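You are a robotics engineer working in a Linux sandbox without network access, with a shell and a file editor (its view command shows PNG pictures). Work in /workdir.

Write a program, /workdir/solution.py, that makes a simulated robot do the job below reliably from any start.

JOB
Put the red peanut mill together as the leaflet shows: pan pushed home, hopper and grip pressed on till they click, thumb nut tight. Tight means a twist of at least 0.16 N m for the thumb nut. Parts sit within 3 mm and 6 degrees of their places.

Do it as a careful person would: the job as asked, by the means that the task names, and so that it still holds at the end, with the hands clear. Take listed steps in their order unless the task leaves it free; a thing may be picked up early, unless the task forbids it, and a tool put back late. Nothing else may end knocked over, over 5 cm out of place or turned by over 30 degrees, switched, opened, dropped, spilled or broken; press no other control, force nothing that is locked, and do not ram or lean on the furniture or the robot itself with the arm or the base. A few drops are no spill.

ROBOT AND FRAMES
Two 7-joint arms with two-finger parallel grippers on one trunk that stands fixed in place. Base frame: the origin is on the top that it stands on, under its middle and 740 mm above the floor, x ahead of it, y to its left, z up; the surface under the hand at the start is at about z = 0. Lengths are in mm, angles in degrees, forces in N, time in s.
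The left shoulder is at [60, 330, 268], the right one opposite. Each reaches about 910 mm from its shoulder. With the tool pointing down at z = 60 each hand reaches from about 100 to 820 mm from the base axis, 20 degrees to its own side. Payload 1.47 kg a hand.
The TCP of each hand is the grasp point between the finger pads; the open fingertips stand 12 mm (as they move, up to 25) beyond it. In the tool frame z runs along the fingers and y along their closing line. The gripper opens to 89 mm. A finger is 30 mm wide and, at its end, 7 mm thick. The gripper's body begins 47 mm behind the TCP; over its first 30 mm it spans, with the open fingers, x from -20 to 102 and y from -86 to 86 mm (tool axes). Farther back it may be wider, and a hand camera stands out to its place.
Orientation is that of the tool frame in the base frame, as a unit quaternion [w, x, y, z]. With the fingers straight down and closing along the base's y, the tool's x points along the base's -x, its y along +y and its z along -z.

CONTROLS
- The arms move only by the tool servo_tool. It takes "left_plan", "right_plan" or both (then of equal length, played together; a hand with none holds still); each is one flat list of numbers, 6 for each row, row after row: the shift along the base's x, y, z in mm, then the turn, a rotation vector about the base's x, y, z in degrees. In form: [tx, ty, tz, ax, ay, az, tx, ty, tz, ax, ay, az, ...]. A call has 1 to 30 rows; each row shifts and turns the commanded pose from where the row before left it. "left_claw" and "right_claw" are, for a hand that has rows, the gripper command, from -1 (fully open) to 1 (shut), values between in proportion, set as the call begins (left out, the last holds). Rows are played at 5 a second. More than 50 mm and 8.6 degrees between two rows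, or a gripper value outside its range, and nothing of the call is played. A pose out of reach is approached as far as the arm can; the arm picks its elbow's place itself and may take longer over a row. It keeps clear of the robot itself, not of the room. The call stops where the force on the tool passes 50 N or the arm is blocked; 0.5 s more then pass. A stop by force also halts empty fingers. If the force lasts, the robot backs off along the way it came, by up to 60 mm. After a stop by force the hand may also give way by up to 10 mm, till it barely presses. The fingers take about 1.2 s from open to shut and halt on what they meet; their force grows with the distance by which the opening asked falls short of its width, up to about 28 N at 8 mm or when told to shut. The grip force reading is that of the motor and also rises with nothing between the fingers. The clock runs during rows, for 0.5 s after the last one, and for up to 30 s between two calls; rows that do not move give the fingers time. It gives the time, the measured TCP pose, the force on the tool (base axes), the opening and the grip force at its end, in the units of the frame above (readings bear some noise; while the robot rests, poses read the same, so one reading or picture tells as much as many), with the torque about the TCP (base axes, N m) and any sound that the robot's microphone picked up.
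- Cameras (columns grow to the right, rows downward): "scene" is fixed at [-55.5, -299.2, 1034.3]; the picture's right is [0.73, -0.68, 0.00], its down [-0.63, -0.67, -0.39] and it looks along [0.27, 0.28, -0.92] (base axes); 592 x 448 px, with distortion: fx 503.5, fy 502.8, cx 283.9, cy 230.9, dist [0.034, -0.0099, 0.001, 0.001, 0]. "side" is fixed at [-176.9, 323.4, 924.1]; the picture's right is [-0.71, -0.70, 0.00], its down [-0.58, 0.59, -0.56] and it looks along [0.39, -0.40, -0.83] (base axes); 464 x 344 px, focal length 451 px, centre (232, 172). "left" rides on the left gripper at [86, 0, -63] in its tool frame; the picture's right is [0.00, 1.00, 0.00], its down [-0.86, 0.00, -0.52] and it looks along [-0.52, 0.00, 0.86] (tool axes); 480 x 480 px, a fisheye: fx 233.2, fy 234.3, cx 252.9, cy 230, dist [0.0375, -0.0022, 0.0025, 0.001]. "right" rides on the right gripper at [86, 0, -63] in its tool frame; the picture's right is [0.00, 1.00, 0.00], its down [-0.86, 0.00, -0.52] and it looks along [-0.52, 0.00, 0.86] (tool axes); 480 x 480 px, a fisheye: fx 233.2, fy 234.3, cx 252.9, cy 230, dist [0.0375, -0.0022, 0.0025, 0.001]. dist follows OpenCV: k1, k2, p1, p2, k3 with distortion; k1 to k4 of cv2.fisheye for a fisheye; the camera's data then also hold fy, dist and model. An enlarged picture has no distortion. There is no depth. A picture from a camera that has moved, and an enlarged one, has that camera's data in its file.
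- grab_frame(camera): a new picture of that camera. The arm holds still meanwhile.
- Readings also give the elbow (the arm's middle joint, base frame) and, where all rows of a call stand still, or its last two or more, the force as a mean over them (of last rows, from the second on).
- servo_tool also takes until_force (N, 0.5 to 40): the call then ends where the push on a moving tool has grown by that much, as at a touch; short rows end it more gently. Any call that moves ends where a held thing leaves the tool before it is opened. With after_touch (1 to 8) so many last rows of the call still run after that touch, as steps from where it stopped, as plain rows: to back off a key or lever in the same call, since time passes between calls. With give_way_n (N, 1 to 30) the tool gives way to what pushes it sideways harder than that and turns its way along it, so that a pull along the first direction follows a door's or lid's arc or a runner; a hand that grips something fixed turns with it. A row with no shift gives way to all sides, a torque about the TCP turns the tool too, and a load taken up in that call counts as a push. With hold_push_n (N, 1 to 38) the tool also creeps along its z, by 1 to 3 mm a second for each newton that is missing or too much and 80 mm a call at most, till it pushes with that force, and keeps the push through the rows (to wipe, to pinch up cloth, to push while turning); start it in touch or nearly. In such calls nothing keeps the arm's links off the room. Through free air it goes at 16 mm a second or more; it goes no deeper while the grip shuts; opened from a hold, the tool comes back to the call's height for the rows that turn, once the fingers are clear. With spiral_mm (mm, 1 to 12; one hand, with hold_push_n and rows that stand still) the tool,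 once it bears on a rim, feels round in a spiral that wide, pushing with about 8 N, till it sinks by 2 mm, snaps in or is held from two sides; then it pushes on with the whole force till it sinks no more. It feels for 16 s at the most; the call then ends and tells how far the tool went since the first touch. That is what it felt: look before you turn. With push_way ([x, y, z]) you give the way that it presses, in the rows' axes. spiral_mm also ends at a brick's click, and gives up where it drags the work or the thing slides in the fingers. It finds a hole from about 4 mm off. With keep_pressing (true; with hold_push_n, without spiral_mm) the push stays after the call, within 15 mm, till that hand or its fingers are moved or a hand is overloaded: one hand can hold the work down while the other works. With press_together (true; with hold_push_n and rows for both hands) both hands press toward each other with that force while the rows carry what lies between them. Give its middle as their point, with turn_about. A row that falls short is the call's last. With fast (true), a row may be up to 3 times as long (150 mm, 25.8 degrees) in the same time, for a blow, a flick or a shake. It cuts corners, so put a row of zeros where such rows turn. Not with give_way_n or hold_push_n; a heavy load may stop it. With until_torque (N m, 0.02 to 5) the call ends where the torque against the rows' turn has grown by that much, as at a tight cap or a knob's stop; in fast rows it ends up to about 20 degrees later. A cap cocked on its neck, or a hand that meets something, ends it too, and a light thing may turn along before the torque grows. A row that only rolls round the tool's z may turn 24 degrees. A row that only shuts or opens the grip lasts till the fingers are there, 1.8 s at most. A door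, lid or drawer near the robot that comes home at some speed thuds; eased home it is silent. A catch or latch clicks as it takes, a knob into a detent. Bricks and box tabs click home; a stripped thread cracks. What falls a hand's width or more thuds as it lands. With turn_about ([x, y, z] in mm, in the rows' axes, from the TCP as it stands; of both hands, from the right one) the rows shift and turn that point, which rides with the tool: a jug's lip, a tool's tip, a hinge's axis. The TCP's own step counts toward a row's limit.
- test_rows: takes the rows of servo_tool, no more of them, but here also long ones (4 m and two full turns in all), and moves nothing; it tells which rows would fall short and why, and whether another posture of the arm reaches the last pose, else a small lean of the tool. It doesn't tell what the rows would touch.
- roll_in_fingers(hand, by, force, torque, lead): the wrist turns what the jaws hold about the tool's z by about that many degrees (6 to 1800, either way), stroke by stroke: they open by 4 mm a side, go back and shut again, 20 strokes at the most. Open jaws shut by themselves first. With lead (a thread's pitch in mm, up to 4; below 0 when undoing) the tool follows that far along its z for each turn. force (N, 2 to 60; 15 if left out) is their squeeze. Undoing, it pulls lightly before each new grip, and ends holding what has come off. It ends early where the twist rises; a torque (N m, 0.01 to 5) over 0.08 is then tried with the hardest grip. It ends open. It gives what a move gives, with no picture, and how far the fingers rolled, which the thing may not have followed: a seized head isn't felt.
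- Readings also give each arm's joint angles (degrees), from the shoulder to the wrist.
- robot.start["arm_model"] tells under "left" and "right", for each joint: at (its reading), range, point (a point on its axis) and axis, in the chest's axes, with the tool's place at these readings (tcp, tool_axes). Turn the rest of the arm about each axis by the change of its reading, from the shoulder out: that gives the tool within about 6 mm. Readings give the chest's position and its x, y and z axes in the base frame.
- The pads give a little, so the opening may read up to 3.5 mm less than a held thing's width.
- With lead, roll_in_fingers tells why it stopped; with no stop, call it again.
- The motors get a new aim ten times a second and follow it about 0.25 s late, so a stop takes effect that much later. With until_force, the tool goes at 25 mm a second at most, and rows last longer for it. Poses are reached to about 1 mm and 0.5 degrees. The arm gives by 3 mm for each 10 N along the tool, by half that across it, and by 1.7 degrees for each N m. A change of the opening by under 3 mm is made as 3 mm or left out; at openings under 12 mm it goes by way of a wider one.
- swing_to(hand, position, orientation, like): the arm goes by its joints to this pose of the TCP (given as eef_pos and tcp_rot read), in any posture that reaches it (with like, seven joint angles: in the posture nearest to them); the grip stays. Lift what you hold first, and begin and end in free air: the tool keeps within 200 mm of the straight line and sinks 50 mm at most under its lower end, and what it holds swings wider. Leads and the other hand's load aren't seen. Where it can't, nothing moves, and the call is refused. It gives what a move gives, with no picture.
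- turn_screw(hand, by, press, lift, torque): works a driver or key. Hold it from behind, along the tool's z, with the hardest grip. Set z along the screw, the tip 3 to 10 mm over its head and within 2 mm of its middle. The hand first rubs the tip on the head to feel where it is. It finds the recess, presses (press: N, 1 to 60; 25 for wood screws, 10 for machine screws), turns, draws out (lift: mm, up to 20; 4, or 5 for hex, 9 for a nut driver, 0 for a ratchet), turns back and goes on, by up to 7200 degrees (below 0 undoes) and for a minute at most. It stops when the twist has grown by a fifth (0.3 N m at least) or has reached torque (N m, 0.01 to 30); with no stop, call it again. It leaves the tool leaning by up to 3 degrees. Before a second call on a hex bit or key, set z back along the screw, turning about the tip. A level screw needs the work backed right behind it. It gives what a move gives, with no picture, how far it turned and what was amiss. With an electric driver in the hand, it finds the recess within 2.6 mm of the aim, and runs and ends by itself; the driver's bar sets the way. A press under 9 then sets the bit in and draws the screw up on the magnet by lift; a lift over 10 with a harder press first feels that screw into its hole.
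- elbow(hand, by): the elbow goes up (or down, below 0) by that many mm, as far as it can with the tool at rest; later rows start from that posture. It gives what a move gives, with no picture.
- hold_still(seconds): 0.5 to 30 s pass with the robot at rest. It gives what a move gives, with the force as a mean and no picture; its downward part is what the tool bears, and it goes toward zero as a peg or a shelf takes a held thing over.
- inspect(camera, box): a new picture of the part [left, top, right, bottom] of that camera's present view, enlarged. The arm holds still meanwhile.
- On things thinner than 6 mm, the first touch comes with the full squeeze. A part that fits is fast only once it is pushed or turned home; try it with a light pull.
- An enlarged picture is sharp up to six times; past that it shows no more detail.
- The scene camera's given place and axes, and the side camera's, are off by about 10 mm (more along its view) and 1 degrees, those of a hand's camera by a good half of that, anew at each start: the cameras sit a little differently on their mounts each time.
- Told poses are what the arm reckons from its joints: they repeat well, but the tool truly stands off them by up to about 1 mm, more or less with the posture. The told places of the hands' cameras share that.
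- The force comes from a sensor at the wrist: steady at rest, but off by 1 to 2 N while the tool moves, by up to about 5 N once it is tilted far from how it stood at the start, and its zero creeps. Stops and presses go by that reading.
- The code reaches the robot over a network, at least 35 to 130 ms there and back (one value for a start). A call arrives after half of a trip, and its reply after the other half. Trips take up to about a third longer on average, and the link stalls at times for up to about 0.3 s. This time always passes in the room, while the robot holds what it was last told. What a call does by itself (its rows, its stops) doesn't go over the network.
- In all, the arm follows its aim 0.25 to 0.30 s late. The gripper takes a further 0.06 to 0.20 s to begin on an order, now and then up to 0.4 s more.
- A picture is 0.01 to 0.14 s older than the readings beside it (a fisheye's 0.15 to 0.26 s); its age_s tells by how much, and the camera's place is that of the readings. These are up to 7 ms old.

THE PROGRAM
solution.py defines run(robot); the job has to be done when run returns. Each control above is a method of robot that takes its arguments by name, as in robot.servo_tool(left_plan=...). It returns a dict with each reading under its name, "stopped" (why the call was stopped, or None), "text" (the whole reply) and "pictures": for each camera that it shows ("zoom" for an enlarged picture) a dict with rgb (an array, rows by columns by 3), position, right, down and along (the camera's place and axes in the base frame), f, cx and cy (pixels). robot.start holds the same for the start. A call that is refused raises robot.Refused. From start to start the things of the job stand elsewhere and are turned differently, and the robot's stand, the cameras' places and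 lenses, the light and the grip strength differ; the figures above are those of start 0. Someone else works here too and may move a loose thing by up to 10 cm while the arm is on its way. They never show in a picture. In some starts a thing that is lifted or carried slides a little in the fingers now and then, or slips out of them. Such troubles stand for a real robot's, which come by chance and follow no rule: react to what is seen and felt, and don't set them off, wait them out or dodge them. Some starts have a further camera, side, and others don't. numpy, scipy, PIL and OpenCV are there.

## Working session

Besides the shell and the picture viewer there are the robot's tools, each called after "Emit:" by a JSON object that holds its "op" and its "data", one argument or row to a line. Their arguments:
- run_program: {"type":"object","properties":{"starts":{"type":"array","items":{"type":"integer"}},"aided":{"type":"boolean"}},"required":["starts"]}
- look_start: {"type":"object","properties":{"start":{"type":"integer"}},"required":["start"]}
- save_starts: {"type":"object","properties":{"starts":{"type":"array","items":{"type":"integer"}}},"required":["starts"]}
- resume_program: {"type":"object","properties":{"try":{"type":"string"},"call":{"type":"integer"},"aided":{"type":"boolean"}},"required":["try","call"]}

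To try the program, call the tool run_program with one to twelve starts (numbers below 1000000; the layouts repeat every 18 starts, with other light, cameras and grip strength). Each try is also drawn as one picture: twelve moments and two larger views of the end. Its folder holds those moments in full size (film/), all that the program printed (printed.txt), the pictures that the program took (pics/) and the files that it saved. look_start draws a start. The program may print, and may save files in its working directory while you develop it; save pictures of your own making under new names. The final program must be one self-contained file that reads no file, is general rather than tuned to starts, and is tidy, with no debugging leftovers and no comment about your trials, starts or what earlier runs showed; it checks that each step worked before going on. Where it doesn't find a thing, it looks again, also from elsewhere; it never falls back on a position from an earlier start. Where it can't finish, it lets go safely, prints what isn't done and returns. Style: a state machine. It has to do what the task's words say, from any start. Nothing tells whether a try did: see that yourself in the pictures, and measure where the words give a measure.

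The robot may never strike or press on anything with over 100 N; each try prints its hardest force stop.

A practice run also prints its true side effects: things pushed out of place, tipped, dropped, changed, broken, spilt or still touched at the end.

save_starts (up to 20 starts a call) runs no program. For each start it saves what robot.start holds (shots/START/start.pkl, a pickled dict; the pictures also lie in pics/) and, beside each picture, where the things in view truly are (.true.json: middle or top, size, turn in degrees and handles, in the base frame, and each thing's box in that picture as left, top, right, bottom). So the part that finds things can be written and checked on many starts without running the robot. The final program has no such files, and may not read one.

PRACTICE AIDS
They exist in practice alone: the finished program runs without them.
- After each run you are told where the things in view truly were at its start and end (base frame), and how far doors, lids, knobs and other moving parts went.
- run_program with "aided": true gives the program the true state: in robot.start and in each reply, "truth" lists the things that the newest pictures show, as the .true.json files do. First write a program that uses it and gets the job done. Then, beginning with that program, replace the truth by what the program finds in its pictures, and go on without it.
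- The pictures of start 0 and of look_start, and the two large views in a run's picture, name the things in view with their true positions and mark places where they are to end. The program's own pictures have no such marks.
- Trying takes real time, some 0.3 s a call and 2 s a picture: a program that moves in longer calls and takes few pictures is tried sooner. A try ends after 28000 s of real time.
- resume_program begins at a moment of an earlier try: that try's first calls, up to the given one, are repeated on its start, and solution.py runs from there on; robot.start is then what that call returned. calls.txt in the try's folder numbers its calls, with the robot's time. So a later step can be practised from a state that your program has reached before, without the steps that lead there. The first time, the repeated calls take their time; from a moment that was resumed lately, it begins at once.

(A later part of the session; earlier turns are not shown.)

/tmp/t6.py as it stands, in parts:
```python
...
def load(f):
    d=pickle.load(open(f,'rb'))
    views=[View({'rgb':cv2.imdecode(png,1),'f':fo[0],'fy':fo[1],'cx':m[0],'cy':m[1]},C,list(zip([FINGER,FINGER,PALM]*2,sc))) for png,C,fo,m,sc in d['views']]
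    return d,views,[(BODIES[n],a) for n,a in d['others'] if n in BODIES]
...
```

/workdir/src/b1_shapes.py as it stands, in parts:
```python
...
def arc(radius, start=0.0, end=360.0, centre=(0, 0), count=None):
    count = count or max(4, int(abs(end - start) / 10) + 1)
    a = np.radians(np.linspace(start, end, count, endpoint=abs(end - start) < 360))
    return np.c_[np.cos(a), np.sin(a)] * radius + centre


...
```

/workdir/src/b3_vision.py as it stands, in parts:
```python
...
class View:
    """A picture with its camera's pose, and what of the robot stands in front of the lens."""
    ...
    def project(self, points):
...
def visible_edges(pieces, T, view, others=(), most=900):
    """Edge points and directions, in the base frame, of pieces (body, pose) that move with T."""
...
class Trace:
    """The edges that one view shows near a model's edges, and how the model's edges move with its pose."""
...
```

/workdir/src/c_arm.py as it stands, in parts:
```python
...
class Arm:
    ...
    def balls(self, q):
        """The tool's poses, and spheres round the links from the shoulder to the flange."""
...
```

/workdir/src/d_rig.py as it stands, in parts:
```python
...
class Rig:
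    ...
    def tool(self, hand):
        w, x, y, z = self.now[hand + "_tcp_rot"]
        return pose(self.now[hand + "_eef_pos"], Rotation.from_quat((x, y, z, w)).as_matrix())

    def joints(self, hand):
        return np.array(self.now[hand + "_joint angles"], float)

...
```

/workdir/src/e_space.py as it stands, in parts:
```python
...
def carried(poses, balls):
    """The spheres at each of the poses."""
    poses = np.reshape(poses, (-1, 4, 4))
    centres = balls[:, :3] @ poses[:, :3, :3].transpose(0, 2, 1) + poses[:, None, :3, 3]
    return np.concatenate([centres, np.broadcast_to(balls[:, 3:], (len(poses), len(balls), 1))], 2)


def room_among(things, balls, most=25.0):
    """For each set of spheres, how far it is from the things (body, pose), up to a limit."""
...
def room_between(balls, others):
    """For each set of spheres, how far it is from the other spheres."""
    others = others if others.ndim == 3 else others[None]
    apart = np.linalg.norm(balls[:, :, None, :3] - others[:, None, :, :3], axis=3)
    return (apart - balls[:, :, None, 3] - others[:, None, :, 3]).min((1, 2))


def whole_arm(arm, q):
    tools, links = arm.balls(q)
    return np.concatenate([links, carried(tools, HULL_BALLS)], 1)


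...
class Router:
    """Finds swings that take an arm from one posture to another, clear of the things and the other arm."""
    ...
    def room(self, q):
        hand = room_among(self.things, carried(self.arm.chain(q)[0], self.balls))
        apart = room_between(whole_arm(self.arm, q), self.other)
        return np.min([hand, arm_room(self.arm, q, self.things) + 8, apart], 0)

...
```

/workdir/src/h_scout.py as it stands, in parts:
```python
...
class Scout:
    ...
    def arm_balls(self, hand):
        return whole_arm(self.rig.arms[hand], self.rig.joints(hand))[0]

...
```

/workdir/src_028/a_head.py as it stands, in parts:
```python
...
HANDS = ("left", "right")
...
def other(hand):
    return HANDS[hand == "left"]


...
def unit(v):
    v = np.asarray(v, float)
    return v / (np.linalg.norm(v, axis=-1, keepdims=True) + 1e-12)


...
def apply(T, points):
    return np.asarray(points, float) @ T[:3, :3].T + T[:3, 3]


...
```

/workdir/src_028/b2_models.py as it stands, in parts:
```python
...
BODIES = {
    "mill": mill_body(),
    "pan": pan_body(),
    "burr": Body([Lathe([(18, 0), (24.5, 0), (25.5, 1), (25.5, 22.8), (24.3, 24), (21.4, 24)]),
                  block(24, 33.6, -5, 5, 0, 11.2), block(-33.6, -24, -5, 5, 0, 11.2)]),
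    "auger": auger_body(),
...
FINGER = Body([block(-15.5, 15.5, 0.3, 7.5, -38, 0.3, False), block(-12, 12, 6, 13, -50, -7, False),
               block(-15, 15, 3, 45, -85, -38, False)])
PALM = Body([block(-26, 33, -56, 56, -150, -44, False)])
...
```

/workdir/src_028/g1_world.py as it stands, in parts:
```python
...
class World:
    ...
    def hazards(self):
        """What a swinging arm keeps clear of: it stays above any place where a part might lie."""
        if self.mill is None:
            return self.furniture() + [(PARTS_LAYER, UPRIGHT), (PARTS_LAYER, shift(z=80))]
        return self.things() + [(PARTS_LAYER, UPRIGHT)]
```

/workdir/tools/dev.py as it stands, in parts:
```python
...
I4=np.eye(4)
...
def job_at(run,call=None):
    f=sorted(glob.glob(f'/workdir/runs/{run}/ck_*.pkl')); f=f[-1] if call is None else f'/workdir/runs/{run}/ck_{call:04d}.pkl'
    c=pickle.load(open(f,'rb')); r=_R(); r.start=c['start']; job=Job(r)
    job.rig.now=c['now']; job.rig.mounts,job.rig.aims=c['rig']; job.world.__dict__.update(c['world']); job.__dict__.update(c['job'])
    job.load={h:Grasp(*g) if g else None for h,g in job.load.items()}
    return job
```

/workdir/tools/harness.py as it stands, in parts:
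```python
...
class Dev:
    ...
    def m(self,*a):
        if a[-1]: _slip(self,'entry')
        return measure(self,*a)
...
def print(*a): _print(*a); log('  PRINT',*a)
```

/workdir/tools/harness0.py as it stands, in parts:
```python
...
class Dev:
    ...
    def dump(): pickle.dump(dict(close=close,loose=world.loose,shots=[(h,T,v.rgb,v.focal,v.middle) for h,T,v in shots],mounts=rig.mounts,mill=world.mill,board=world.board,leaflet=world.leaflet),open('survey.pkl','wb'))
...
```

```bash
cd /workdir; cat src/b3_vision.py; cat tools/dev.py; cat tools/show.py
```

```text
# ---------------------------------------------------------------- pictures and pose fitting

# How well a model's edges match a picture where the thing isn't; more than that is evidence.
CHANCE = 0.25


class View:
    """A picture with its camera's pose, and what of the robot stands in front of the lens."""

    def __init__(self, picture, camera, screens=()):
        self.rgb, self.camera, self.screens = picture["rgb"], camera, list(screens)
        self.focal = np.array([picture["f"], picture.get("fy", picture["f"])])
        self.middle = np.array([picture["cx"], picture["cy"]])
        self.fisheye = picture["dist"] if picture.get("model") == "fisheye" else None
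        self.cache = {}

    @property
    def eye(self):
        return self.camera[:3, 3]

    def project(self, points):
        p = (np.atleast_2d(points) - self.eye) @ self.camera[:3, :3]
        if self.fisheye is None:
            return p[:, :2] / np.maximum(p[:, 2:], 1) * self.focal + self.middle
        r = np.hypot(p[:, 0], p[:, 1]) + 1e-9
        t = np.arctan2(r, p[:, 2])
        bent = t * np.polyval([*self.fisheye[::-1], 1], t * t)
        return p[:, :2] * (bent / r)[:, None] * self.focal + self.middle

    def covers(self, uv, border=3):
        inside = np.all((uv > border) & (uv < np.array(self.rgb.shape[1::-1]) - 1 - border), 1)
        if self.fisheye is not None:
            inside &= np.linalg.norm((uv - self.middle) / self.focal, axis=1) < 1.08
        return inside

    def scale(self, point):
        """Pixels for each mm at a point."""
        return self.focal[0] / np.linalg.norm(point - self.eye)

    def tones(self):
        return np.log(self.rgb.astype(np.float32) + 30)

    def slopes(self, blur):
        """The picture's gradients and their noise."""
        if blur not in self.cache:
            smooth = cv2.GaussianBlur(self.tones(), (0, 0), blur)
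            gx, gy = (cv2.Sobel(smooth, cv2.CV_32F, *d, scale=blur / 8) for d in ((1, 0), (0, 1)))
            noise = np.median(np.sqrt(np.sum(gx[::3, ::3] ** 2 + gy[::3, ::3] ** 2, 2)))
            self.cache[blur] = gx, gy, float(np.clip(noise, 0.003, 0.012))
        return self.cache[blur]

    def profiles(self, uv, normals, offsets, blur):
        """How clear an edge crosses each normal at each offset, from 0 to 1."""
        gx, gy, noise = self.slopes(blur)
        at = (uv[:, None] + offsets[:, None] * normals[:, None]).astype(np.float32)
        gx, gy = (cv2.remap(g, at, None, cv2.INTER_LINEAR) for g in (gx, gy))
        nx, ny = normals.T[:, :, None, None]
        across, along = np.sum((gx * nx + gy * ny) ** 2, 2), np.sum((gx * ny - gy * nx) ** 2, 2)
        strength = np.sqrt(np.maximum(0, across - 4 * along - noise ** 2))
        return np.sqrt(across), strength / (strength + 4 * noise)


def visible_edges(pieces, T, view, others=(), most=900):
    """Edge points and directions, in the base frame, of pieces (body, pose) that move with T."""
    placed = [(body, T @ at) for body, at in pieces]
    found = []
    for body, at in placed:
        rows = body.edges(apply(inv(at), view.eye))
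        points, ways = apply(at, rows[:, :3]), rows[:, 3:] @ at[:3, :3].T
        keep = np.flatnonzero(view.covers(view.project(points)) &
                              (np.abs(np.sum(unit(points - view.eye) * ways, 1)) < 0.97))
        keep = keep[np.linspace(0, len(keep) - 1, min(most, len(keep))).astype(int)]
        for cover, where in placed + list(others) + view.screens:
            back = inv(where)
            keep = keep[~cover.hides(apply(back, points[keep]), apply(back, view.eye))]
        found.append(np.c_[points, ways][keep])
    return np.vstack(found)


class Trace:
    """The edges that one view shows near a model's edges, and how the model's edges move with its pose."""

    def __init__(self, view, rows, pivot, reach):
        points = rows[:, :3]
        self.scale = view.scale(points.mean(0))
        self.uv = view.project(points)
        flow = np.stack([view.project(points + 0.1 * e) - self.uv for e in np.eye(3)], 2) * 10
        normals = unit(np.einsum("nij,nj->ni", flow, rows[:, 3:]))[:, ::-1] * (1, -1)
        push = np.einsum("ni,nij->nj", normals, flow)
        self.jacobian = np.c_[push, np.cross(points - pivot, push)]
        span = max(4.0, reach * self.scale)
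        self.step = 2.0 if span > 45 else 1.0
        self.offsets = np.arange(-np.ceil(span / self.step), np.ceil(span / self.step) + 1) * self.step
        height, clear = view.profiles(self.uv, normals, self.offsets, 1.8 if span > 45 else 1.1)
        before, here, after = height[:, :-2], height[:, 1:-1], height[:, 2:]
        peak = (here > before) & (here >= after)
        self.peaks = np.pad(clear[:, 1:-1] * peak, ((0, 0), (1, 1)))
        exact = self.offsets[1:-1] + self.step * (after - before) / (2 * np.maximum(2 * here - before - after, 1e-9))
        best = np.argsort(-self.peaks[:, 1:-1], 1)[:, :7]
        self.places = np.take_along_axis(exact * peak, best, 1)
        self.weights = np.take_along_axis(self.peaks[:, 1:-1], best, 1)

    def merits(self, moves, width):
        """For many small moves of the model, how near its edges come to those of the picture."""
        near = np.exp(-0.5 * ((self.offsets[:, None, None] - self.places) / max(width * self.scale, 1)) ** 2)
        table = (near * self.weights).max(2)
        table[[0, -1]] = 0
        index = np.clip(np.rint((moves @ self.jacobian.T - self.offsets[0]) / self.step), 0, len(table) - 1)
        return table[index.astype(int), np.arange(table.shape[1])].mean(1)

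    def pull(self, move, width):
        """The weight and the miss in pixels of each edge point."""
        miss = self.places - (self.jacobian @ move)[:, None]
        width = max(width * self.scale, 0.7)
        near = self.weights * np.exp(-0.5 * (miss / width) ** 2)
        total = near.sum(1) + 1e-9
        return total / (total + 0.15) / (width ** 2 + 1), np.sum(near * miss, 1) / total

    def support(self, move):
        miss = self.places - (self.jacobian @ move)[:, None]
        return (self.weights * np.exp(-0.5 * (miss / max(0.4 * self.scale, 0.9)) ** 2)).max(1).mean()


class Fit:
    """The pose at which a model's edges match those of some views."""

    def __init__(self, pieces, guess, views, spread, others=(), pivot=None, play=0.5, frame=np.eye(4)):
        """spread: how far the guess may be off, in mm along and degrees about the axes of the frame."""
        self.pose, self.scores, self.information = guess, [0.0], np.zeros((6, 6))
        self.score = self.points = self.evidence = 0
        centre = pieces[0][0].centre if pivot is None else pivot
        sigma = np.r_[spread[:3], np.radians(spread[3:])] + 1e-4
        wide = min(30.0, 2 * (sigma[:3].max() + 0.6 * pieces[0][0].radius * sigma[3:].max()))
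        scatter = np.kron(np.eye(2), frame[:3, :3]) * sigma
        prior = np.linalg.inv(scatter @ scatter.T)
        stages = (max(wide, 4.0), 250), (max(wide / 3, 3.0), 400), (2.5, 700), (1.5, 900)
        for stage, (reach, most) in enumerate(stages):
            self.pivot = apply(self.pose, centre)
            seen = [(view, visible_edges(pieces, self.pose, view, others, most)) for view in views]
            traces = [Trace(view, rows, self.pivot, reach) for view, rows in seen if len(rows) > 12]
            if not traces:
                return
            off = np.r_[self.pivot - apply(guess, centre), np.radians(rotvec(self.pose @ inv(guess)))]
            if stage < 2:
                move = self.explore(traces, off, prior, scatter / (1 + 1.5 * stage), reach)
                moves = self.settle(traces, move, off, prior, play, (reach / 12, reach / 20))
            else:
                moves = self.settle(traces, np.zeros(6), off, prior, play, (reach / 3.5, reach / 5, reach / 8))
            self.pose = pose(self.pivot) @ twist(moves[0]) @ pose(-self.pivot) @ self.pose
        self.scores = [trace.support(move) for trace, move in zip(traces, moves[1:])]
        counts = [len(trace.uv) for trace in traces]
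        self.score, self.points = float(np.average(self.scores, weights=np.minimum(counts, 100))), sum(counts)
        self.evidence = (np.array(self.scores) - CHANCE) @ counts / len(views)

    def beats(self, rival, margin):
        """Whether this fit has more evidence than another, by a margin for each edge point."""
        return self.evidence > rival.evidence + margin * rival.points / len(rival.scores)

    @staticmethod
    def explore(traces, off, prior, scatter, reach):
        """A random search that narrows down on the best moves."""
        random = np.random.default_rng(0)
        best = np.zeros((1, 6))
        for count, narrow, width in ((1500, 1.0, 1 / 7), (700, 0.35, 1 / 11), (500, 0.15, 1 / 18)):
            moves = np.vstack([best, best[np.arange(count) % len(best)] +
                               random.normal(size=(count, 6)) @ scatter.T * narrow])
            merit = np.mean([trace.merits(moves, reach * width) for trace in traces], 0)
            best = moves[np.argsort(0.002 * np.sum((moves + off) @ prior * (moves + off), 1) - merit)[:20]]
        return best[0]

    def settle(self, traces, move, off, prior, play, widths):
        """Weighted least squares; each camera may stand off its told place by about the play."""
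        size = 6 + 3 * len(traces)
        x = np.r_[move, np.zeros(size - 6)]
        prior = block_diag(prior, np.eye(size - 6) / (play if len(traces) > 1 else 1e-3) ** 2)
        maps = [np.c_[np.eye(6), np.eye(6, 3) @ np.eye(3, size - 6, 3 * i)] for i in range(len(traces))]
        for width in np.repeat(widths, 4):
            H, g = np.zeros((size, size)), np.zeros(size)
            for trace, M in zip(traces, maps):
                weight, miss = trace.pull(M @ x, width)
                J = trace.jacobian @ M
                H, g = H + 0.4 * J.T @ (J * weight[:, None]), g + 0.4 * J.T @ (weight * miss)
            x = x + np.linalg.solve(H + prior, g - prior @ (x + np.r_[off, np.zeros(size - 6)]))
        self.information = H[:6, :6]
        return [x[:6]] + [M @ x for M in maps]


def solve_mount(sightings, mount, mill):
    """A camera's true pose on its hand and the mill's pose, from the mill's fits in views from several sides.

    A sighting is the tool's pose and the fit that was made with the camera on the given mount.
    """
    def unpack(x):
        return mount @ twist(x[:6]), pose(x[6:9]) @ mill @ turn(EZ, np.degrees(x[9]))

    def misses(x):
        truly, place = unpack(x)
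        found = [x[:3] / 6, x[3:6] / 0.012, [(place[2, 3] - BOARD_TOP) / 0.4]]
        for tool, fit in sightings:
            drift = tool @ mount @ inv(truly) @ inv(tool) @ place @ inv(fit.pose)
            miss = np.r_[apply(drift, fit.pivot) - fit.pivot, np.radians(rotvec(drift))]
            doubt = np.linalg.inv(fit.information + 1e-6 * np.eye(6)) * 9 + np.diag([0.5] * 3 + [0.002] * 3) ** 2
            found.append(np.linalg.solve(np.linalg.cholesky(doubt), miss))
        return np.concatenate(found)

    result = least_squares(misses, np.zeros(10), loss="soft_l1", x_scale=[1, 1, 1, .005, .005, .005, 1, 1, 1, .005])
    return *unpack(result.x), float(np.sqrt(np.mean(result.fun ** 2)))

import glob,pickle,time,sys,json,inspect,os
SRC=sorted(glob.glob('/workdir/src/*.py'))
for _f in SRC: exec(compile(open(_f).read(),_f,'exec'))
np.set_printoptions(precision=2,suppress=True,linewidth=170)
def told(p):
    u,_,v=np.linalg.svd(np.c_[p['right'],p['down'],p['along']]); return pose(p['position'],u@v)
def old_view(f,he=None):
    p=pickle.load(open(f,'rb')); C=told(p)
    x=np.load(f"/workdir/runs/004_start0/he_{p['cam'][0]}.npy") if he is None else he
    v=View(p,C@twist(np.r_[x[:3],x[3:]/300])); v.p=p; return v
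def draw(view,pieces,T,others=(),size=480,off=None,im=None,col=(0,255,0),gain=1.3):
    s=size/view.rgb.shape[1]
    if im is None: im=cv2.resize((255*(view.rgb[:,:,::-1]/255.)**(1/gain)).astype(np.uint8),None,fx=s,fy=s,interpolation=cv2.INTER_CUBIC)
    rows=visible_edges(pieces,T,view,others)
    if len(rows):
      for u,v in (view.project(rows[:,:3])+.5)*s-.5: cv2.circle(im,(int(u*16),int(v*16)),12,col,-1,cv2.LINE_AA,4)
    return im
def tile(ims,cols,out='/workdir/view/a.png'):
    H=max(i.shape[0] for i in ims);W=max(i.shape[1] for i in ims)
    ims=[np.pad(i,((0,H-i.shape[0]),(0,W-i.shape[1]),(0,0))) for i in ims]
    while len(ims)%cols: ims.append(np.zeros_like(ims[0]))
    cv2.imwrite(out,np.vstack([np.hstack(ims[i:i+cols]) for i in range(0,len(ims),cols)]))
def label(im,t,y=14): cv2.putText(im,t,(3,y),0,0.45,(0,0,0),3);cv2.putText(im,t,(3,y),0,0.45,(0,255,255),1); return im
def load_view(f):
    t=pickle.load(open(f,'rb')); return View({'rgb':t[0],'f':t[2][0],'fy':t[2][1],'cx':t[3][0],'cy':t[3][1]},t[1])
I4=np.eye(4)
NAMES={'peanut mill':'mill','catch pan':'pan','ring burr':'burr','auger':'auger','hopper cover':'cover','crank':'crank','hopper':'hopper','thumb nut':'nut','crank grip':'grip','mill leaflet':'leaflet','mill board':'board'}
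def truth(s):
    return {NAMES[t['name']]:t for f in glob.glob(f'/workdir/shots/{s}/pics/000_*.true.json') for t in json.load(open(f))['things'] if t['name'] in NAMES}
def survey(s):
    f=sorted(glob.glob(f'/workdir/runs/*_start{s}/survey.pkl'))[-1]; d=pickle.load(open(f,'rb'))
    d['views']=[View({'rgb':rgb,'f':fo[0],'fy':fo[1],'cx':m[0],'cy':m[1]},T@d['mounts'][h],gripper_screens(T,88.8)) for h,T,rgb,fo,m in d['shots']]
    return d
ORDER=['pan','burr','auger','hopper','cover','crank','nut','grip']
def world_of(s):
    w=World(); tr=truth(s); w.mill,w.board,w.leaflet,w.loose=pickle.load(open(f'/workdir/shots/{s}/world.pkl','rb'))
    for n,T in w.loose.items():
        b=BODIES[n]
        if tr[n]['tilt']==0: T=level(T,0)
        T=T.copy(); T[:3,3]+=np.array(tr[n]['centre'])-apply(T,b.centre); w.loose[n]=T
    st=pickle.load(open(f'/workdir/shots/{s}/start.pkl','rb')); chest = pose(st["chest position"], np.array(st["chest axes"]).T)
    return w,{h:Arm(st['arm_model'][h],chest) for h in HANDS}
def describe(G):
    z=G[:3,2]; y=G[:3,1]; yaw=heading(np.cross(y,EZ)); f=turn(EZ,yaw)[:3,0]
    return f"yaw {yaw:4.0f} lean {np.degrees(np.arctan2(z@f,-z[2])):4.0f} at {np.round(G[:3,3])}"
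TN={id(b):n for n,b in BODIES.items()}; TN.update({id(TABLE):'table',id(STAND):'stand',id(FOOT):'foot',id(BACK_WALL):'wall',id(CLUTTER):'clutter'})
def worst(things,poses,balls):
    poses=list(poses); r=[(min(room_among([t],carried(p,balls))[0] for p in poses),TN.get(id(t[0]),'?')) for t in things]; r.sort(); return f'{r[0][1]} {r[0][0]:.1f}'
def explain(arms,o,things,opening):
    arm=arms[o.hand]; q=[o.posture]
    for T in o.way[1:]: q.append(arm.solve(T[None],q[-1],12)[0][0])
    q=np.array(q); b=whole_arm(arm,q); r=sorted((room_among([t],b[:,3:11]).min(),TN.get(id(t[0]),'?')) for t in things)[0]
    return f"pads {worst(things,stations(o.way[None]),pad_balls(opening))}; shell {worst(things,stations(o.way[None]),shell_balls(opening))}; strain {arm.strain(q).max():.1f} links {r[1]} {r[0]:.0f} self {room_between(b[:,8:],b[:,:3]).min()+10:.0f} q {q[-1].round().astype(int).tolist()}"
class _R:
    Refused=Exception
def job_at(run,call=None):
    f=sorted(glob.glob(f'/workdir/runs/{run}/ck_*.pkl')); f=f[-1] if call is None else f'/workdir/runs/{run}/ck_{call:04d}.pkl'
    c=pickle.load(open(f,'rb')); r=_R(); r.start=c['start']; job=Job(r)
    job.rig.now=c['now']; job.rig.mounts,job.rig.aims=c['rig']; job.world.__dict__.update(c['world']); job.__dict__.update(c['job'])
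    job.load={h:Grasp(*g) if g else None for h,g in job.load.items()}
    return job
import cv2,numpy as np,sys,glob
ims=[]
for a in sys.argv[2:]:
    for f in sorted(glob.glob(f'/workdir/runs/{sys.argv[1]}*/{a}*.jpg')):
        im=cv2.imread(f); im=np.pad(im,((0,0),(0,840-im.shape[1]),(0,0))); t=f.split('/')[-2][4:]+' '+f.split('/')[-1][:-4]
        cv2.putText(im,t,(3,16),0,0.55,(0,0,0),3);cv2.putText(im,t,(3,16),0,0.55,(0,255,255),1); ims.append(im)
cols=1 if len(ims)<3 else 2
while len(ims)%cols: ims.append(ims[0]*0)
out=np.vstack([np.hstack(ims[i:i+cols]) for i in range(0,len(ims),cols)])
if cols==2: out=cv2.resize(out,None,fx=.8,fy=.8,interpolation=cv2.INTER_AREA)
cv2.imwrite('/workdir/view/a.png',out)
```

```bash
cd /workdir; cat src/b2_models.py; ls runs/033_start16/*crank*.jpg | head -40; python3 tools/show.py 033_start16 0451 0472 0554 0722
```

```text
# ---------------------------------------------------------------- the mill, its parts and its surroundings
# A part's origin is on its underside, on its axis. The mill's front is its -y.

BOARD_TOP = 8.0
ROD_TOP = 164.5
CRANK_THROW = 75.0


def mill_body():
    plate = np.vstack([arc(14, a, a + 90, c) for a, c in
                       ((0, (48, 41)), (90, (-48, 41)), (180, (-48, -81)), (270, (48, -81)))])
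    wall = np.array([(27.3, 36), (27.3, -33), (30.3, -40), (39, -40), (39, 43)])
    outlets = [arc(4.5, centre=c, count=20) for c in arc(14.5, count=4)]
    socket = np.vstack([arc(33, 10.1, 169.9, count=20), arc(26.1, 167.2, 12.8, count=20)])
    return Body([Prism([plate], 0, 10), Prism([np.vstack([wall, wall[::-1] * (-1, 1)])], 10, 54),
                 Prism([rectangle(-39, 39, -40, 43)] + outlets, 54, 62),
                 Prism([socket], 62, 74), Prism([-socket], 62, 74),
                 Lathe([(0, 62), (3, 62), (3, ROD_TOP - 1), (2, ROD_TOP), (0, ROD_TOP)])], 2.5)


def pan_body():
    outer = [(-26, 0), (26, 0), (26, 72), (23, 75), (-23, 75), (-26, 72)]
    return Body([Prism([outer, rectangle(-23.1, 23.1, 3, 71)], 4, 36), Prism([outer], 0, 4),
                 block(-7, 7, -30, 0, 9, 35)], 2.0)


def auger_body():
    return Body([Lathe([(3.3, 0), (16.2, 0), (17.2, 1), (17.2, 4), (9.4, 24), (9.4, 81.3), (3.3, 81.3)]),
                 Lathe([(3.3, 81), (6.6, 81), (6.6, 91), (3.3, 91)], edges=False),
                 Lathe([(4, 28), (15.3, 28), (15.3, 55), (4, 55)], edges=False)])


def crank_body():
    outline = np.vstack([arc(14.5, 28.9, 331.1, count=30), arc(11, -140.5, 140.5, (CRANK_THROW, 0), count=28)])
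    return Body([Prism([outline, rectangle(-6.8, 6.8, -6.8, 6.8)], 0, 10),
                 Lathe([(0, 10), (4, 10), (4, 24.8), (2.8, 26), (0, 26)], (CRANK_THROW, 0))])


BODIES = {
    "mill": mill_body(),
    "pan": pan_body(),
    "burr": Body([Lathe([(18, 0), (24.5, 0), (25.5, 1), (25.5, 22.8), (24.3, 24), (21.4, 24)]),
                  block(24, 33.6, -5, 5, 0, 11.2), block(-33.6, -24, -5, 5, 0, 11.2)]),
    "auger": auger_body(),
    "hopper": Body([Lathe([(25.9, 0), (29.5, 0), (29.5, 56), (25.9, 56)])], 2.0),
    "cover": Body([Lathe([(10, 0), (24.4, 0), (25.4, 1), (25.4, 7), (29.5, 7), (29.5, 16.5), (28, 18), (10, 18)])]),
    "crank": crank_body(),
    "nut": Body([Lathe([(3.3, 0), (9, 0), (9, 4), (13.4, 4), (13.4, 15), (3.3, 15)])], 1.0),
    "grip": Body([Lathe([(0, 17), (4.3, 17), (4.3, 0), (12, 0), (12, 18), (14.5, 24), (14.5, 30.5), (13.6, 33.2),
                         (12, 35.2), (9.6, 36.6), (6, 38), (0, 38)])], 1.0),
    "board": Body([block(-310, 310, -140, 140, 0, BOARD_TOP)], 12.0),
    "fittings": Body([block(125, 135, 30, 80, BOARD_TOP, 16), block(175, 185, 30, 80, BOARD_TOP, 16),
                      Lathe([(0, BOARD_TOP), (2.8, BOARD_TOP), (2.8, 24), (0, 24)], (215, -70))]),
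    "leaflet": Body([Prism([[(0, 0), (193, 0), (150, 263), (146, 265)]], -210, 210)], 12.0),
}

# The square at the auger's top, which takes the crank.
SQUARE = Body([block(-6.5, 6.5, -6.5, 6.5, 81.3, 89.8), block(-5.3, 5.3, -5.3, 5.3, 89, 91)], 0.6)

# The table, the robot's stand and the feet of its arms, in the base frame.
TABLE = Body([block(-90, 900, -900, 900, -40, 0, False)])
STAND = Body([Lathe([(0, 0), (52, 0), (52, 50), (36, 76), (24, 100), (0, 100)]), block(-115, 80, -27, 27, 100, 121),
              Lathe([(0, 120), (20, 120), (24, 300), (45, 700), (0, 700)], (-14, 0))], 4.0)
FOOT = Body([Lathe([(0, 0), (64, 0), (64, 10), (50, 10), (50, 320), (0, 320)])], 4.0)

# Where each part belongs, in the mill's frame.
SEATS = {"mill": shift(), "pan": shift(0, -39, 10), "burr": shift(z=62), "auger": shift(z=62), "hopper": shift(z=74),
         "cover": shift(z=123), "crank": shift(z=143.3), "nut": shift(z=154), "grip": shift(CRANK_THROW, 0, 154)}


# ---------------------------------------------------------------- the gripper, in the tool's frame

FULL_OPENING = 88.8
FINGER = Body([block(-15.5, 15.5, 0.3, 7.5, -38, 0.3, False), block(-12, 12, 6, 13, -50, -7, False),
               block(-15, 15, 3, 45, -85, -38, False)])
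PALM = Body([block(-26, 33, -56, 56, -150, -44, False)])


def fingertip(opening):
    """How far the fingertips stand beyond the TCP."""
    return float(np.sqrt(54.7 ** 2 - (opening / 2 - 9.4) ** 2) - 30)


def gripper_screens(tool, opening):
    finger = shift(0, opening / 2, fingertip(opening))
    return [(FINGER, tool @ finger), (FINGER, tool @ turn(EZ, 180) @ finger), (PALM, tool)]

runs/033_start16/0087_crank_examine.jpg
runs/033_start16/0097_crank_examine.jpg
runs/033_start16/0403_crank_confirm.jpg
runs/033_start16/0406_crank_confirm.jpg
runs/033_start16/0417_crank_measure.jpg
runs/033_start16/0421_crank_measure.jpg
runs/033_start16/0451_crank_verify.jpg
runs/033_start16/0458_crank_verify.jpg
runs/033_start16/0472_crank_examine.jpg
runs/033_start16/0509_crank_examine.jpg
runs/033_start16/0523_crank_examine.jpg
runs/033_start16/0533_crank_confirm.jpg
runs/033_start16/0554_crank_examine.jpg
runs/033_start16/0572_crank_confirm.jpg
runs/033_start16/0597_crank_examine.jpg
runs/033_start16/0619_crank_examine.jpg
runs/033_start16/0626_crank_examine.jpg
runs/033_start16/0639_crank_examine.jpg
runs/033_start16/0646_crank_examine.jpg
runs/033_start16/0659_crank_examine.jpg
runs/033_start16/0665_crank_examine.jpg
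runs/033_start16/0722_crank_examine.jpg
runs/033_start16/0740_crank_examine.jpg
runs/033_start16/0759_crank_examine.jpg
runs/033_start16/0778_crank_examine.jpg
runs/033_start16/0797_crank_examine.jpg
runs/033_start16/0815_crank_examine.jpg
runs/033_start16/0833_crank_examine.jpg
runs/033_start16/0851_crank_examine.jpg
```

View /workdir/view/a.png

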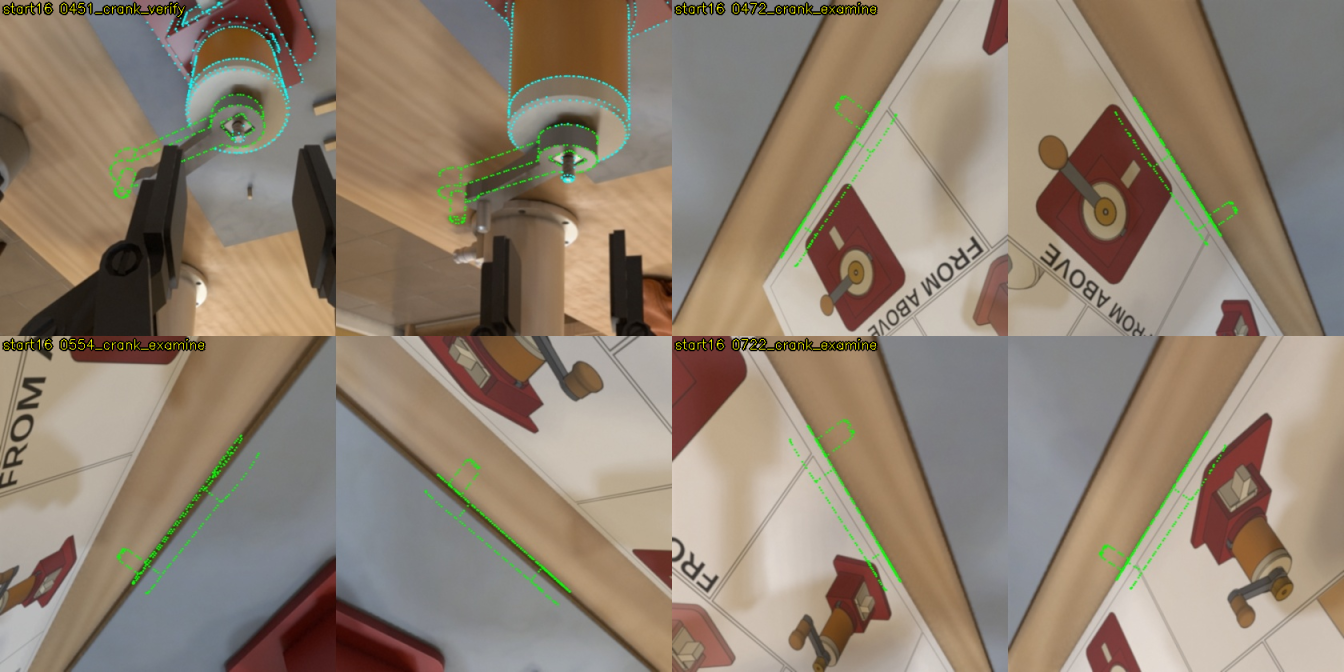

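```bash
cd /workdir; cat > /tmp/t1.py <<'E'
exec(open('/workdir/tools/dev.py').read())
job=job_at('033_start8',222)
print({h:(job.rig.tool(h)[:3,3],job.rig.joints(h)) for h in HANDS}, job.load.keys())
for h in HANDS:
    r=Router(job.rig.arms[h],job.world.hazards(),job.balls(h),job.arm_balls(other(h)))
    q=job.rig.joints(h)[None]
    print(h,'room',r.room(q), room_among(job.world.hazards(),carried(job.rig.tool(h),job.balls(h))), room_between(whole_arm(job.rig.arms[h],q),job.arm_balls(other(h))))
E
python3 /tmp/t1.py; sed -n 214,232p runs/033_start8/calls.txt | cut -c1-200
```

```text
{'left': (array([359.1, -25.3, 313.8]), array([ 53.5,  -1.7,  -3.6, 104.4,   0. ,  78.8,  10. ])), 'right': (array([318.4,  71.2, 232. ]), array([ 80.6,  19.7,  -7. ,  96.9, -33.3,  91.8, -48.4]))} dict_keys(['left', 'right'])
left room [25.] [25.] [36.91]
right room [17.65] [17.53] [36.91]
214 348.7 s hold_still
215 348.8 s inspect
216 348.9 s inspect
217 351.2 s swing_to
218 352.3 s hold_still
219 352.3 s inspect
220 357.1 s swing_to
221 358.1 s hold_still
222 358.2 s inspect
223 362.9 s swing_to
224 364.0 s hold_still
225 364.1 s inspect
226 368.8 s swing_to
227 369.9 s hold_still
228 370.0 s inspect
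229 374.7 s swing_to
230 375.8 s hold_still
231 375.8 s inspect
232 380.7 s swing_to
```

```bash
cd /workdir; ls runs/0{26,28,30,31,32,33}_*/*_examine.pkl | wc -l; cat > /tmp/t2.py <<'E'
exec(open('/workdir/tools/dev.py').read())
def loadfit(f):
    d=pickle.load(open(f,'rb'))
    views=[View({'rgb':cv2.imdecode(e,1),'f':fo[0],'fy':fo[1],'cx':m[0],'cy':m[1]},C,list(zip([FINGER,FINGER,PALM]*2,sc))) for e,C,fo,m,sc in d['views']]
    return d,views,[(BODIES[n],a) for n,a in d['others'] if n in BODIES]
out=[]
for f in sorted(glob.glob('/workdir/runs/03[0-3]_*/*_examine.pkl')+glob.glob('/workdir/runs/028_*/*_examine.pkl')):
    name=os.path.basename(f).split('_')[1]; d,views,others=loadfit(f); b=BODIES[name]; T=d['pose']; res=[]
    for v in views:
        rows=visible_edges([(b,I4)],T,v,others)
        if len(rows)<13: continue
        t=Trace(v,rows,apply(T,b.centre),1.5)
        s=(t.weights*np.exp(-0.5*(t.places/max(0.5*t.scale,1.1))**2)).max(1)
        flow=v.project(rows[:,:3]+rows[:,3:]*.1)-t.uv; n=unit(flow)
        w=(n@arc(1,0,180,count=9)[:-1].T)**4
        dens=np.exp(-0.5*((t.uv[:,None]-t.uv)**2).sum(2)/(1.0*t.scale)**2).sum(1)
        res.append((s.mean(),((s@w)/(w.sum(0)+1e-9)).min(),np.average(s,weights=1/dens), ((s/dens@w)/((1/dens)@w+1e-9)).min()))
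    if res: out.append((f[14:],name,np.array(res)))
pickle.dump(out,open('/tmp/ex.pkl','wb'))
for f,n,r in sorted(out,key=lambda o:o[2][:,1].mean()):
    if r[:,0].mean()>0.38 and r[:,0].min()>0.28 and r[:,1].mean()<0.4: print(f,r.T.round(2).tolist())
E
python3 /tmp/t2.py
```

```text
320
033_start16/0554_crank_examine.pkl [[0.35, 0.54], [0.01, 0.0], [0.3, 0.35], [0.0, 0.0]]
033_start16/0639_crank_examine.pkl [[0.52, 0.38], [0.01, 0.0], [0.34, 0.39], [0.01, 0.0]]
033_start16/0472_crank_examine.pkl [[0.55, 0.55], [0.01, 0.01], [0.36, 0.37], [0.0, 0.0]]
033_start16/0797_crank_examine.pkl [[0.49, 0.49], [0.01, 0.02], [0.35, 0.33], [0.0, 0.01]]
033_start16/0759_crank_examine.pkl [[0.54, 0.55], [0.01, 0.01], [0.4, 0.4], [0.01, 0.0]]
033_start16/0833_crank_examine.pkl [[0.61, 0.37], [0.01, 0.02], [0.47, 0.41], [0.01, 0.02]]
033_start16/0778_crank_examine.pkl [[0.48, 0.48], [0.02, 0.01], [0.33, 0.32], [0.01, 0.01]]
033_start16/0722_crank_examine.pkl [[0.57, 0.59], [0.0, 0.03], [0.38, 0.43], [0.0, 0.03]]
033_start16/0815_crank_examine.pkl [[0.63, 0.39], [0.01, 0.02], [0.48, 0.42], [0.01, 0.02]]
033_start16/0851_crank_examine.pkl [[0.6, 0.37], [0.01, 0.02], [0.46, 0.41], [0.01, 0.02]]
033_start16/0740_crank_examine.pkl [[0.59, 0.36], [0.01, 0.04], [0.45, 0.41], [0.01, 0.04]]
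033_start16/0709_nut_examine.pkl [[0.47, 0.29], [0.29, 0.14], [0.44, 0.32], [0.28, 0.14]]
028_start30/0101_nut_examine.pkl [[0.41, 0.38], [0.23, 0.22], [0.4, 0.4], [0.22, 0.22]]
030_start13/0106_nut_examine.pkl [[0.38, 0.4], [0.21, 0.27], [0.33, 0.43], [0.2, 0.28]]
033_start16/0115_nut_examine.pkl [[0.36, 0.46], [0.19, 0.3], [0.36, 0.44], [0.18, 0.3]]
031_start13/1306_nut_examine.pkl [[0.42, 0.44], [0.26, 0.31], [0.41, 0.45], [0.25, 0.3]]
032_start16/0120_nut_examine.pkl [[0.54, 0.35], [0.39, 0.21], [0.53, 0.36], [0.38, 0.2]]
033_start8/0070_pan_examine.pkl [[0.51, 0.58], [0.31, 0.34], [0.52, 0.6], [0.31, 0.34]]
032_start5/0097_burr_examine.pkl [[0.44, 0.42], [0.34, 0.35], [0.41, 0.41], [0.31, 0.32]]
028_start34/0126_nut_examine.pkl [[0.47, 0.53], [0.32, 0.37], [0.47, 0.53], [0.31, 0.36]]
030_start13/0485_auger_examine.pkl [[0.56, 0.53], [0.3, 0.4], [0.5, 0.5], [0.29, 0.4]]
028_start26/0569_nut_examine.pkl [[0.49, 0.51], [0.36, 0.34], [0.5, 0.53], [0.36, 0.35]]
032_start16/0321_crank_examine.pkl [[0.55, 0.49], [0.35, 0.36], [0.57, 0.51], [0.33, 0.38]]
028_start26/0132_pan_examine.pkl [[0.45, 0.43], [0.34, 0.37], [0.47, 0.45], [0.38, 0.38]]
030_start13/0430_burr_examine.pkl [[0.45, 0.5], [0.34, 0.39], [0.45, 0.49], [0.32, 0.37]]
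033_start16/0081_cover_examine.pkl [[0.49, 0.56], [0.32, 0.4], [0.46, 0.58], [0.29, 0.41]]
032_start5/0291_burr_examine.pkl [[0.43, 0.48], [0.33, 0.4], [0.41, 0.48], [0.31, 0.4]]
030_start13/0512_auger_examine.pkl [[0.43, 0.44], [0.39, 0.35], [0.44, 0.49], [0.39, 0.35]]
032_start5/0425_crank_examine.pkl [[0.5, 0.46], [0.39, 0.34], [0.51, 0.49], [0.37, 0.38]]
030_start4/0110_nut_examine.pkl [[0.45, 0.57], [0.31, 0.44], [0.47, 0.56], [0.3, 0.43]]
030_start13/0094_burr_examine.pkl [[0.47, 0.5], [0.35, 0.39], [0.45, 0.5], [0.34, 0.37]]
032_start5/0190_pan_examine.pkl [[0.38, 0.49], [0.28, 0.47], [0.39, 0.45], [0.27, 0.41]]
031_start13/1244_nut_examine.pkl [[0.38, 0.52], [0.31, 0.45], [0.37, 0.52], [0.3, 0.43]]
031_start13/0868_cover_examine.pkl [[0.5, 0.49], [0.38, 0.38], [0.5, 0.45], [0.36, 0.35]]
032_start5/0141_pan_examine.pkl [[0.45, 0.43], [0.39, 0.39], [0.47, 0.45], [0.43, 0.41]]
031_start13/1064_crank_examine.pkl [[0.47, 0.52], [0.39, 0.4], [0.48, 0.54], [0.38, 0.44]]
030_start4/0239_pan_examine.pkl [[0.45, 0.49], [0.38, 0.41], [0.42, 0.54], [0.39, 0.45]]
```

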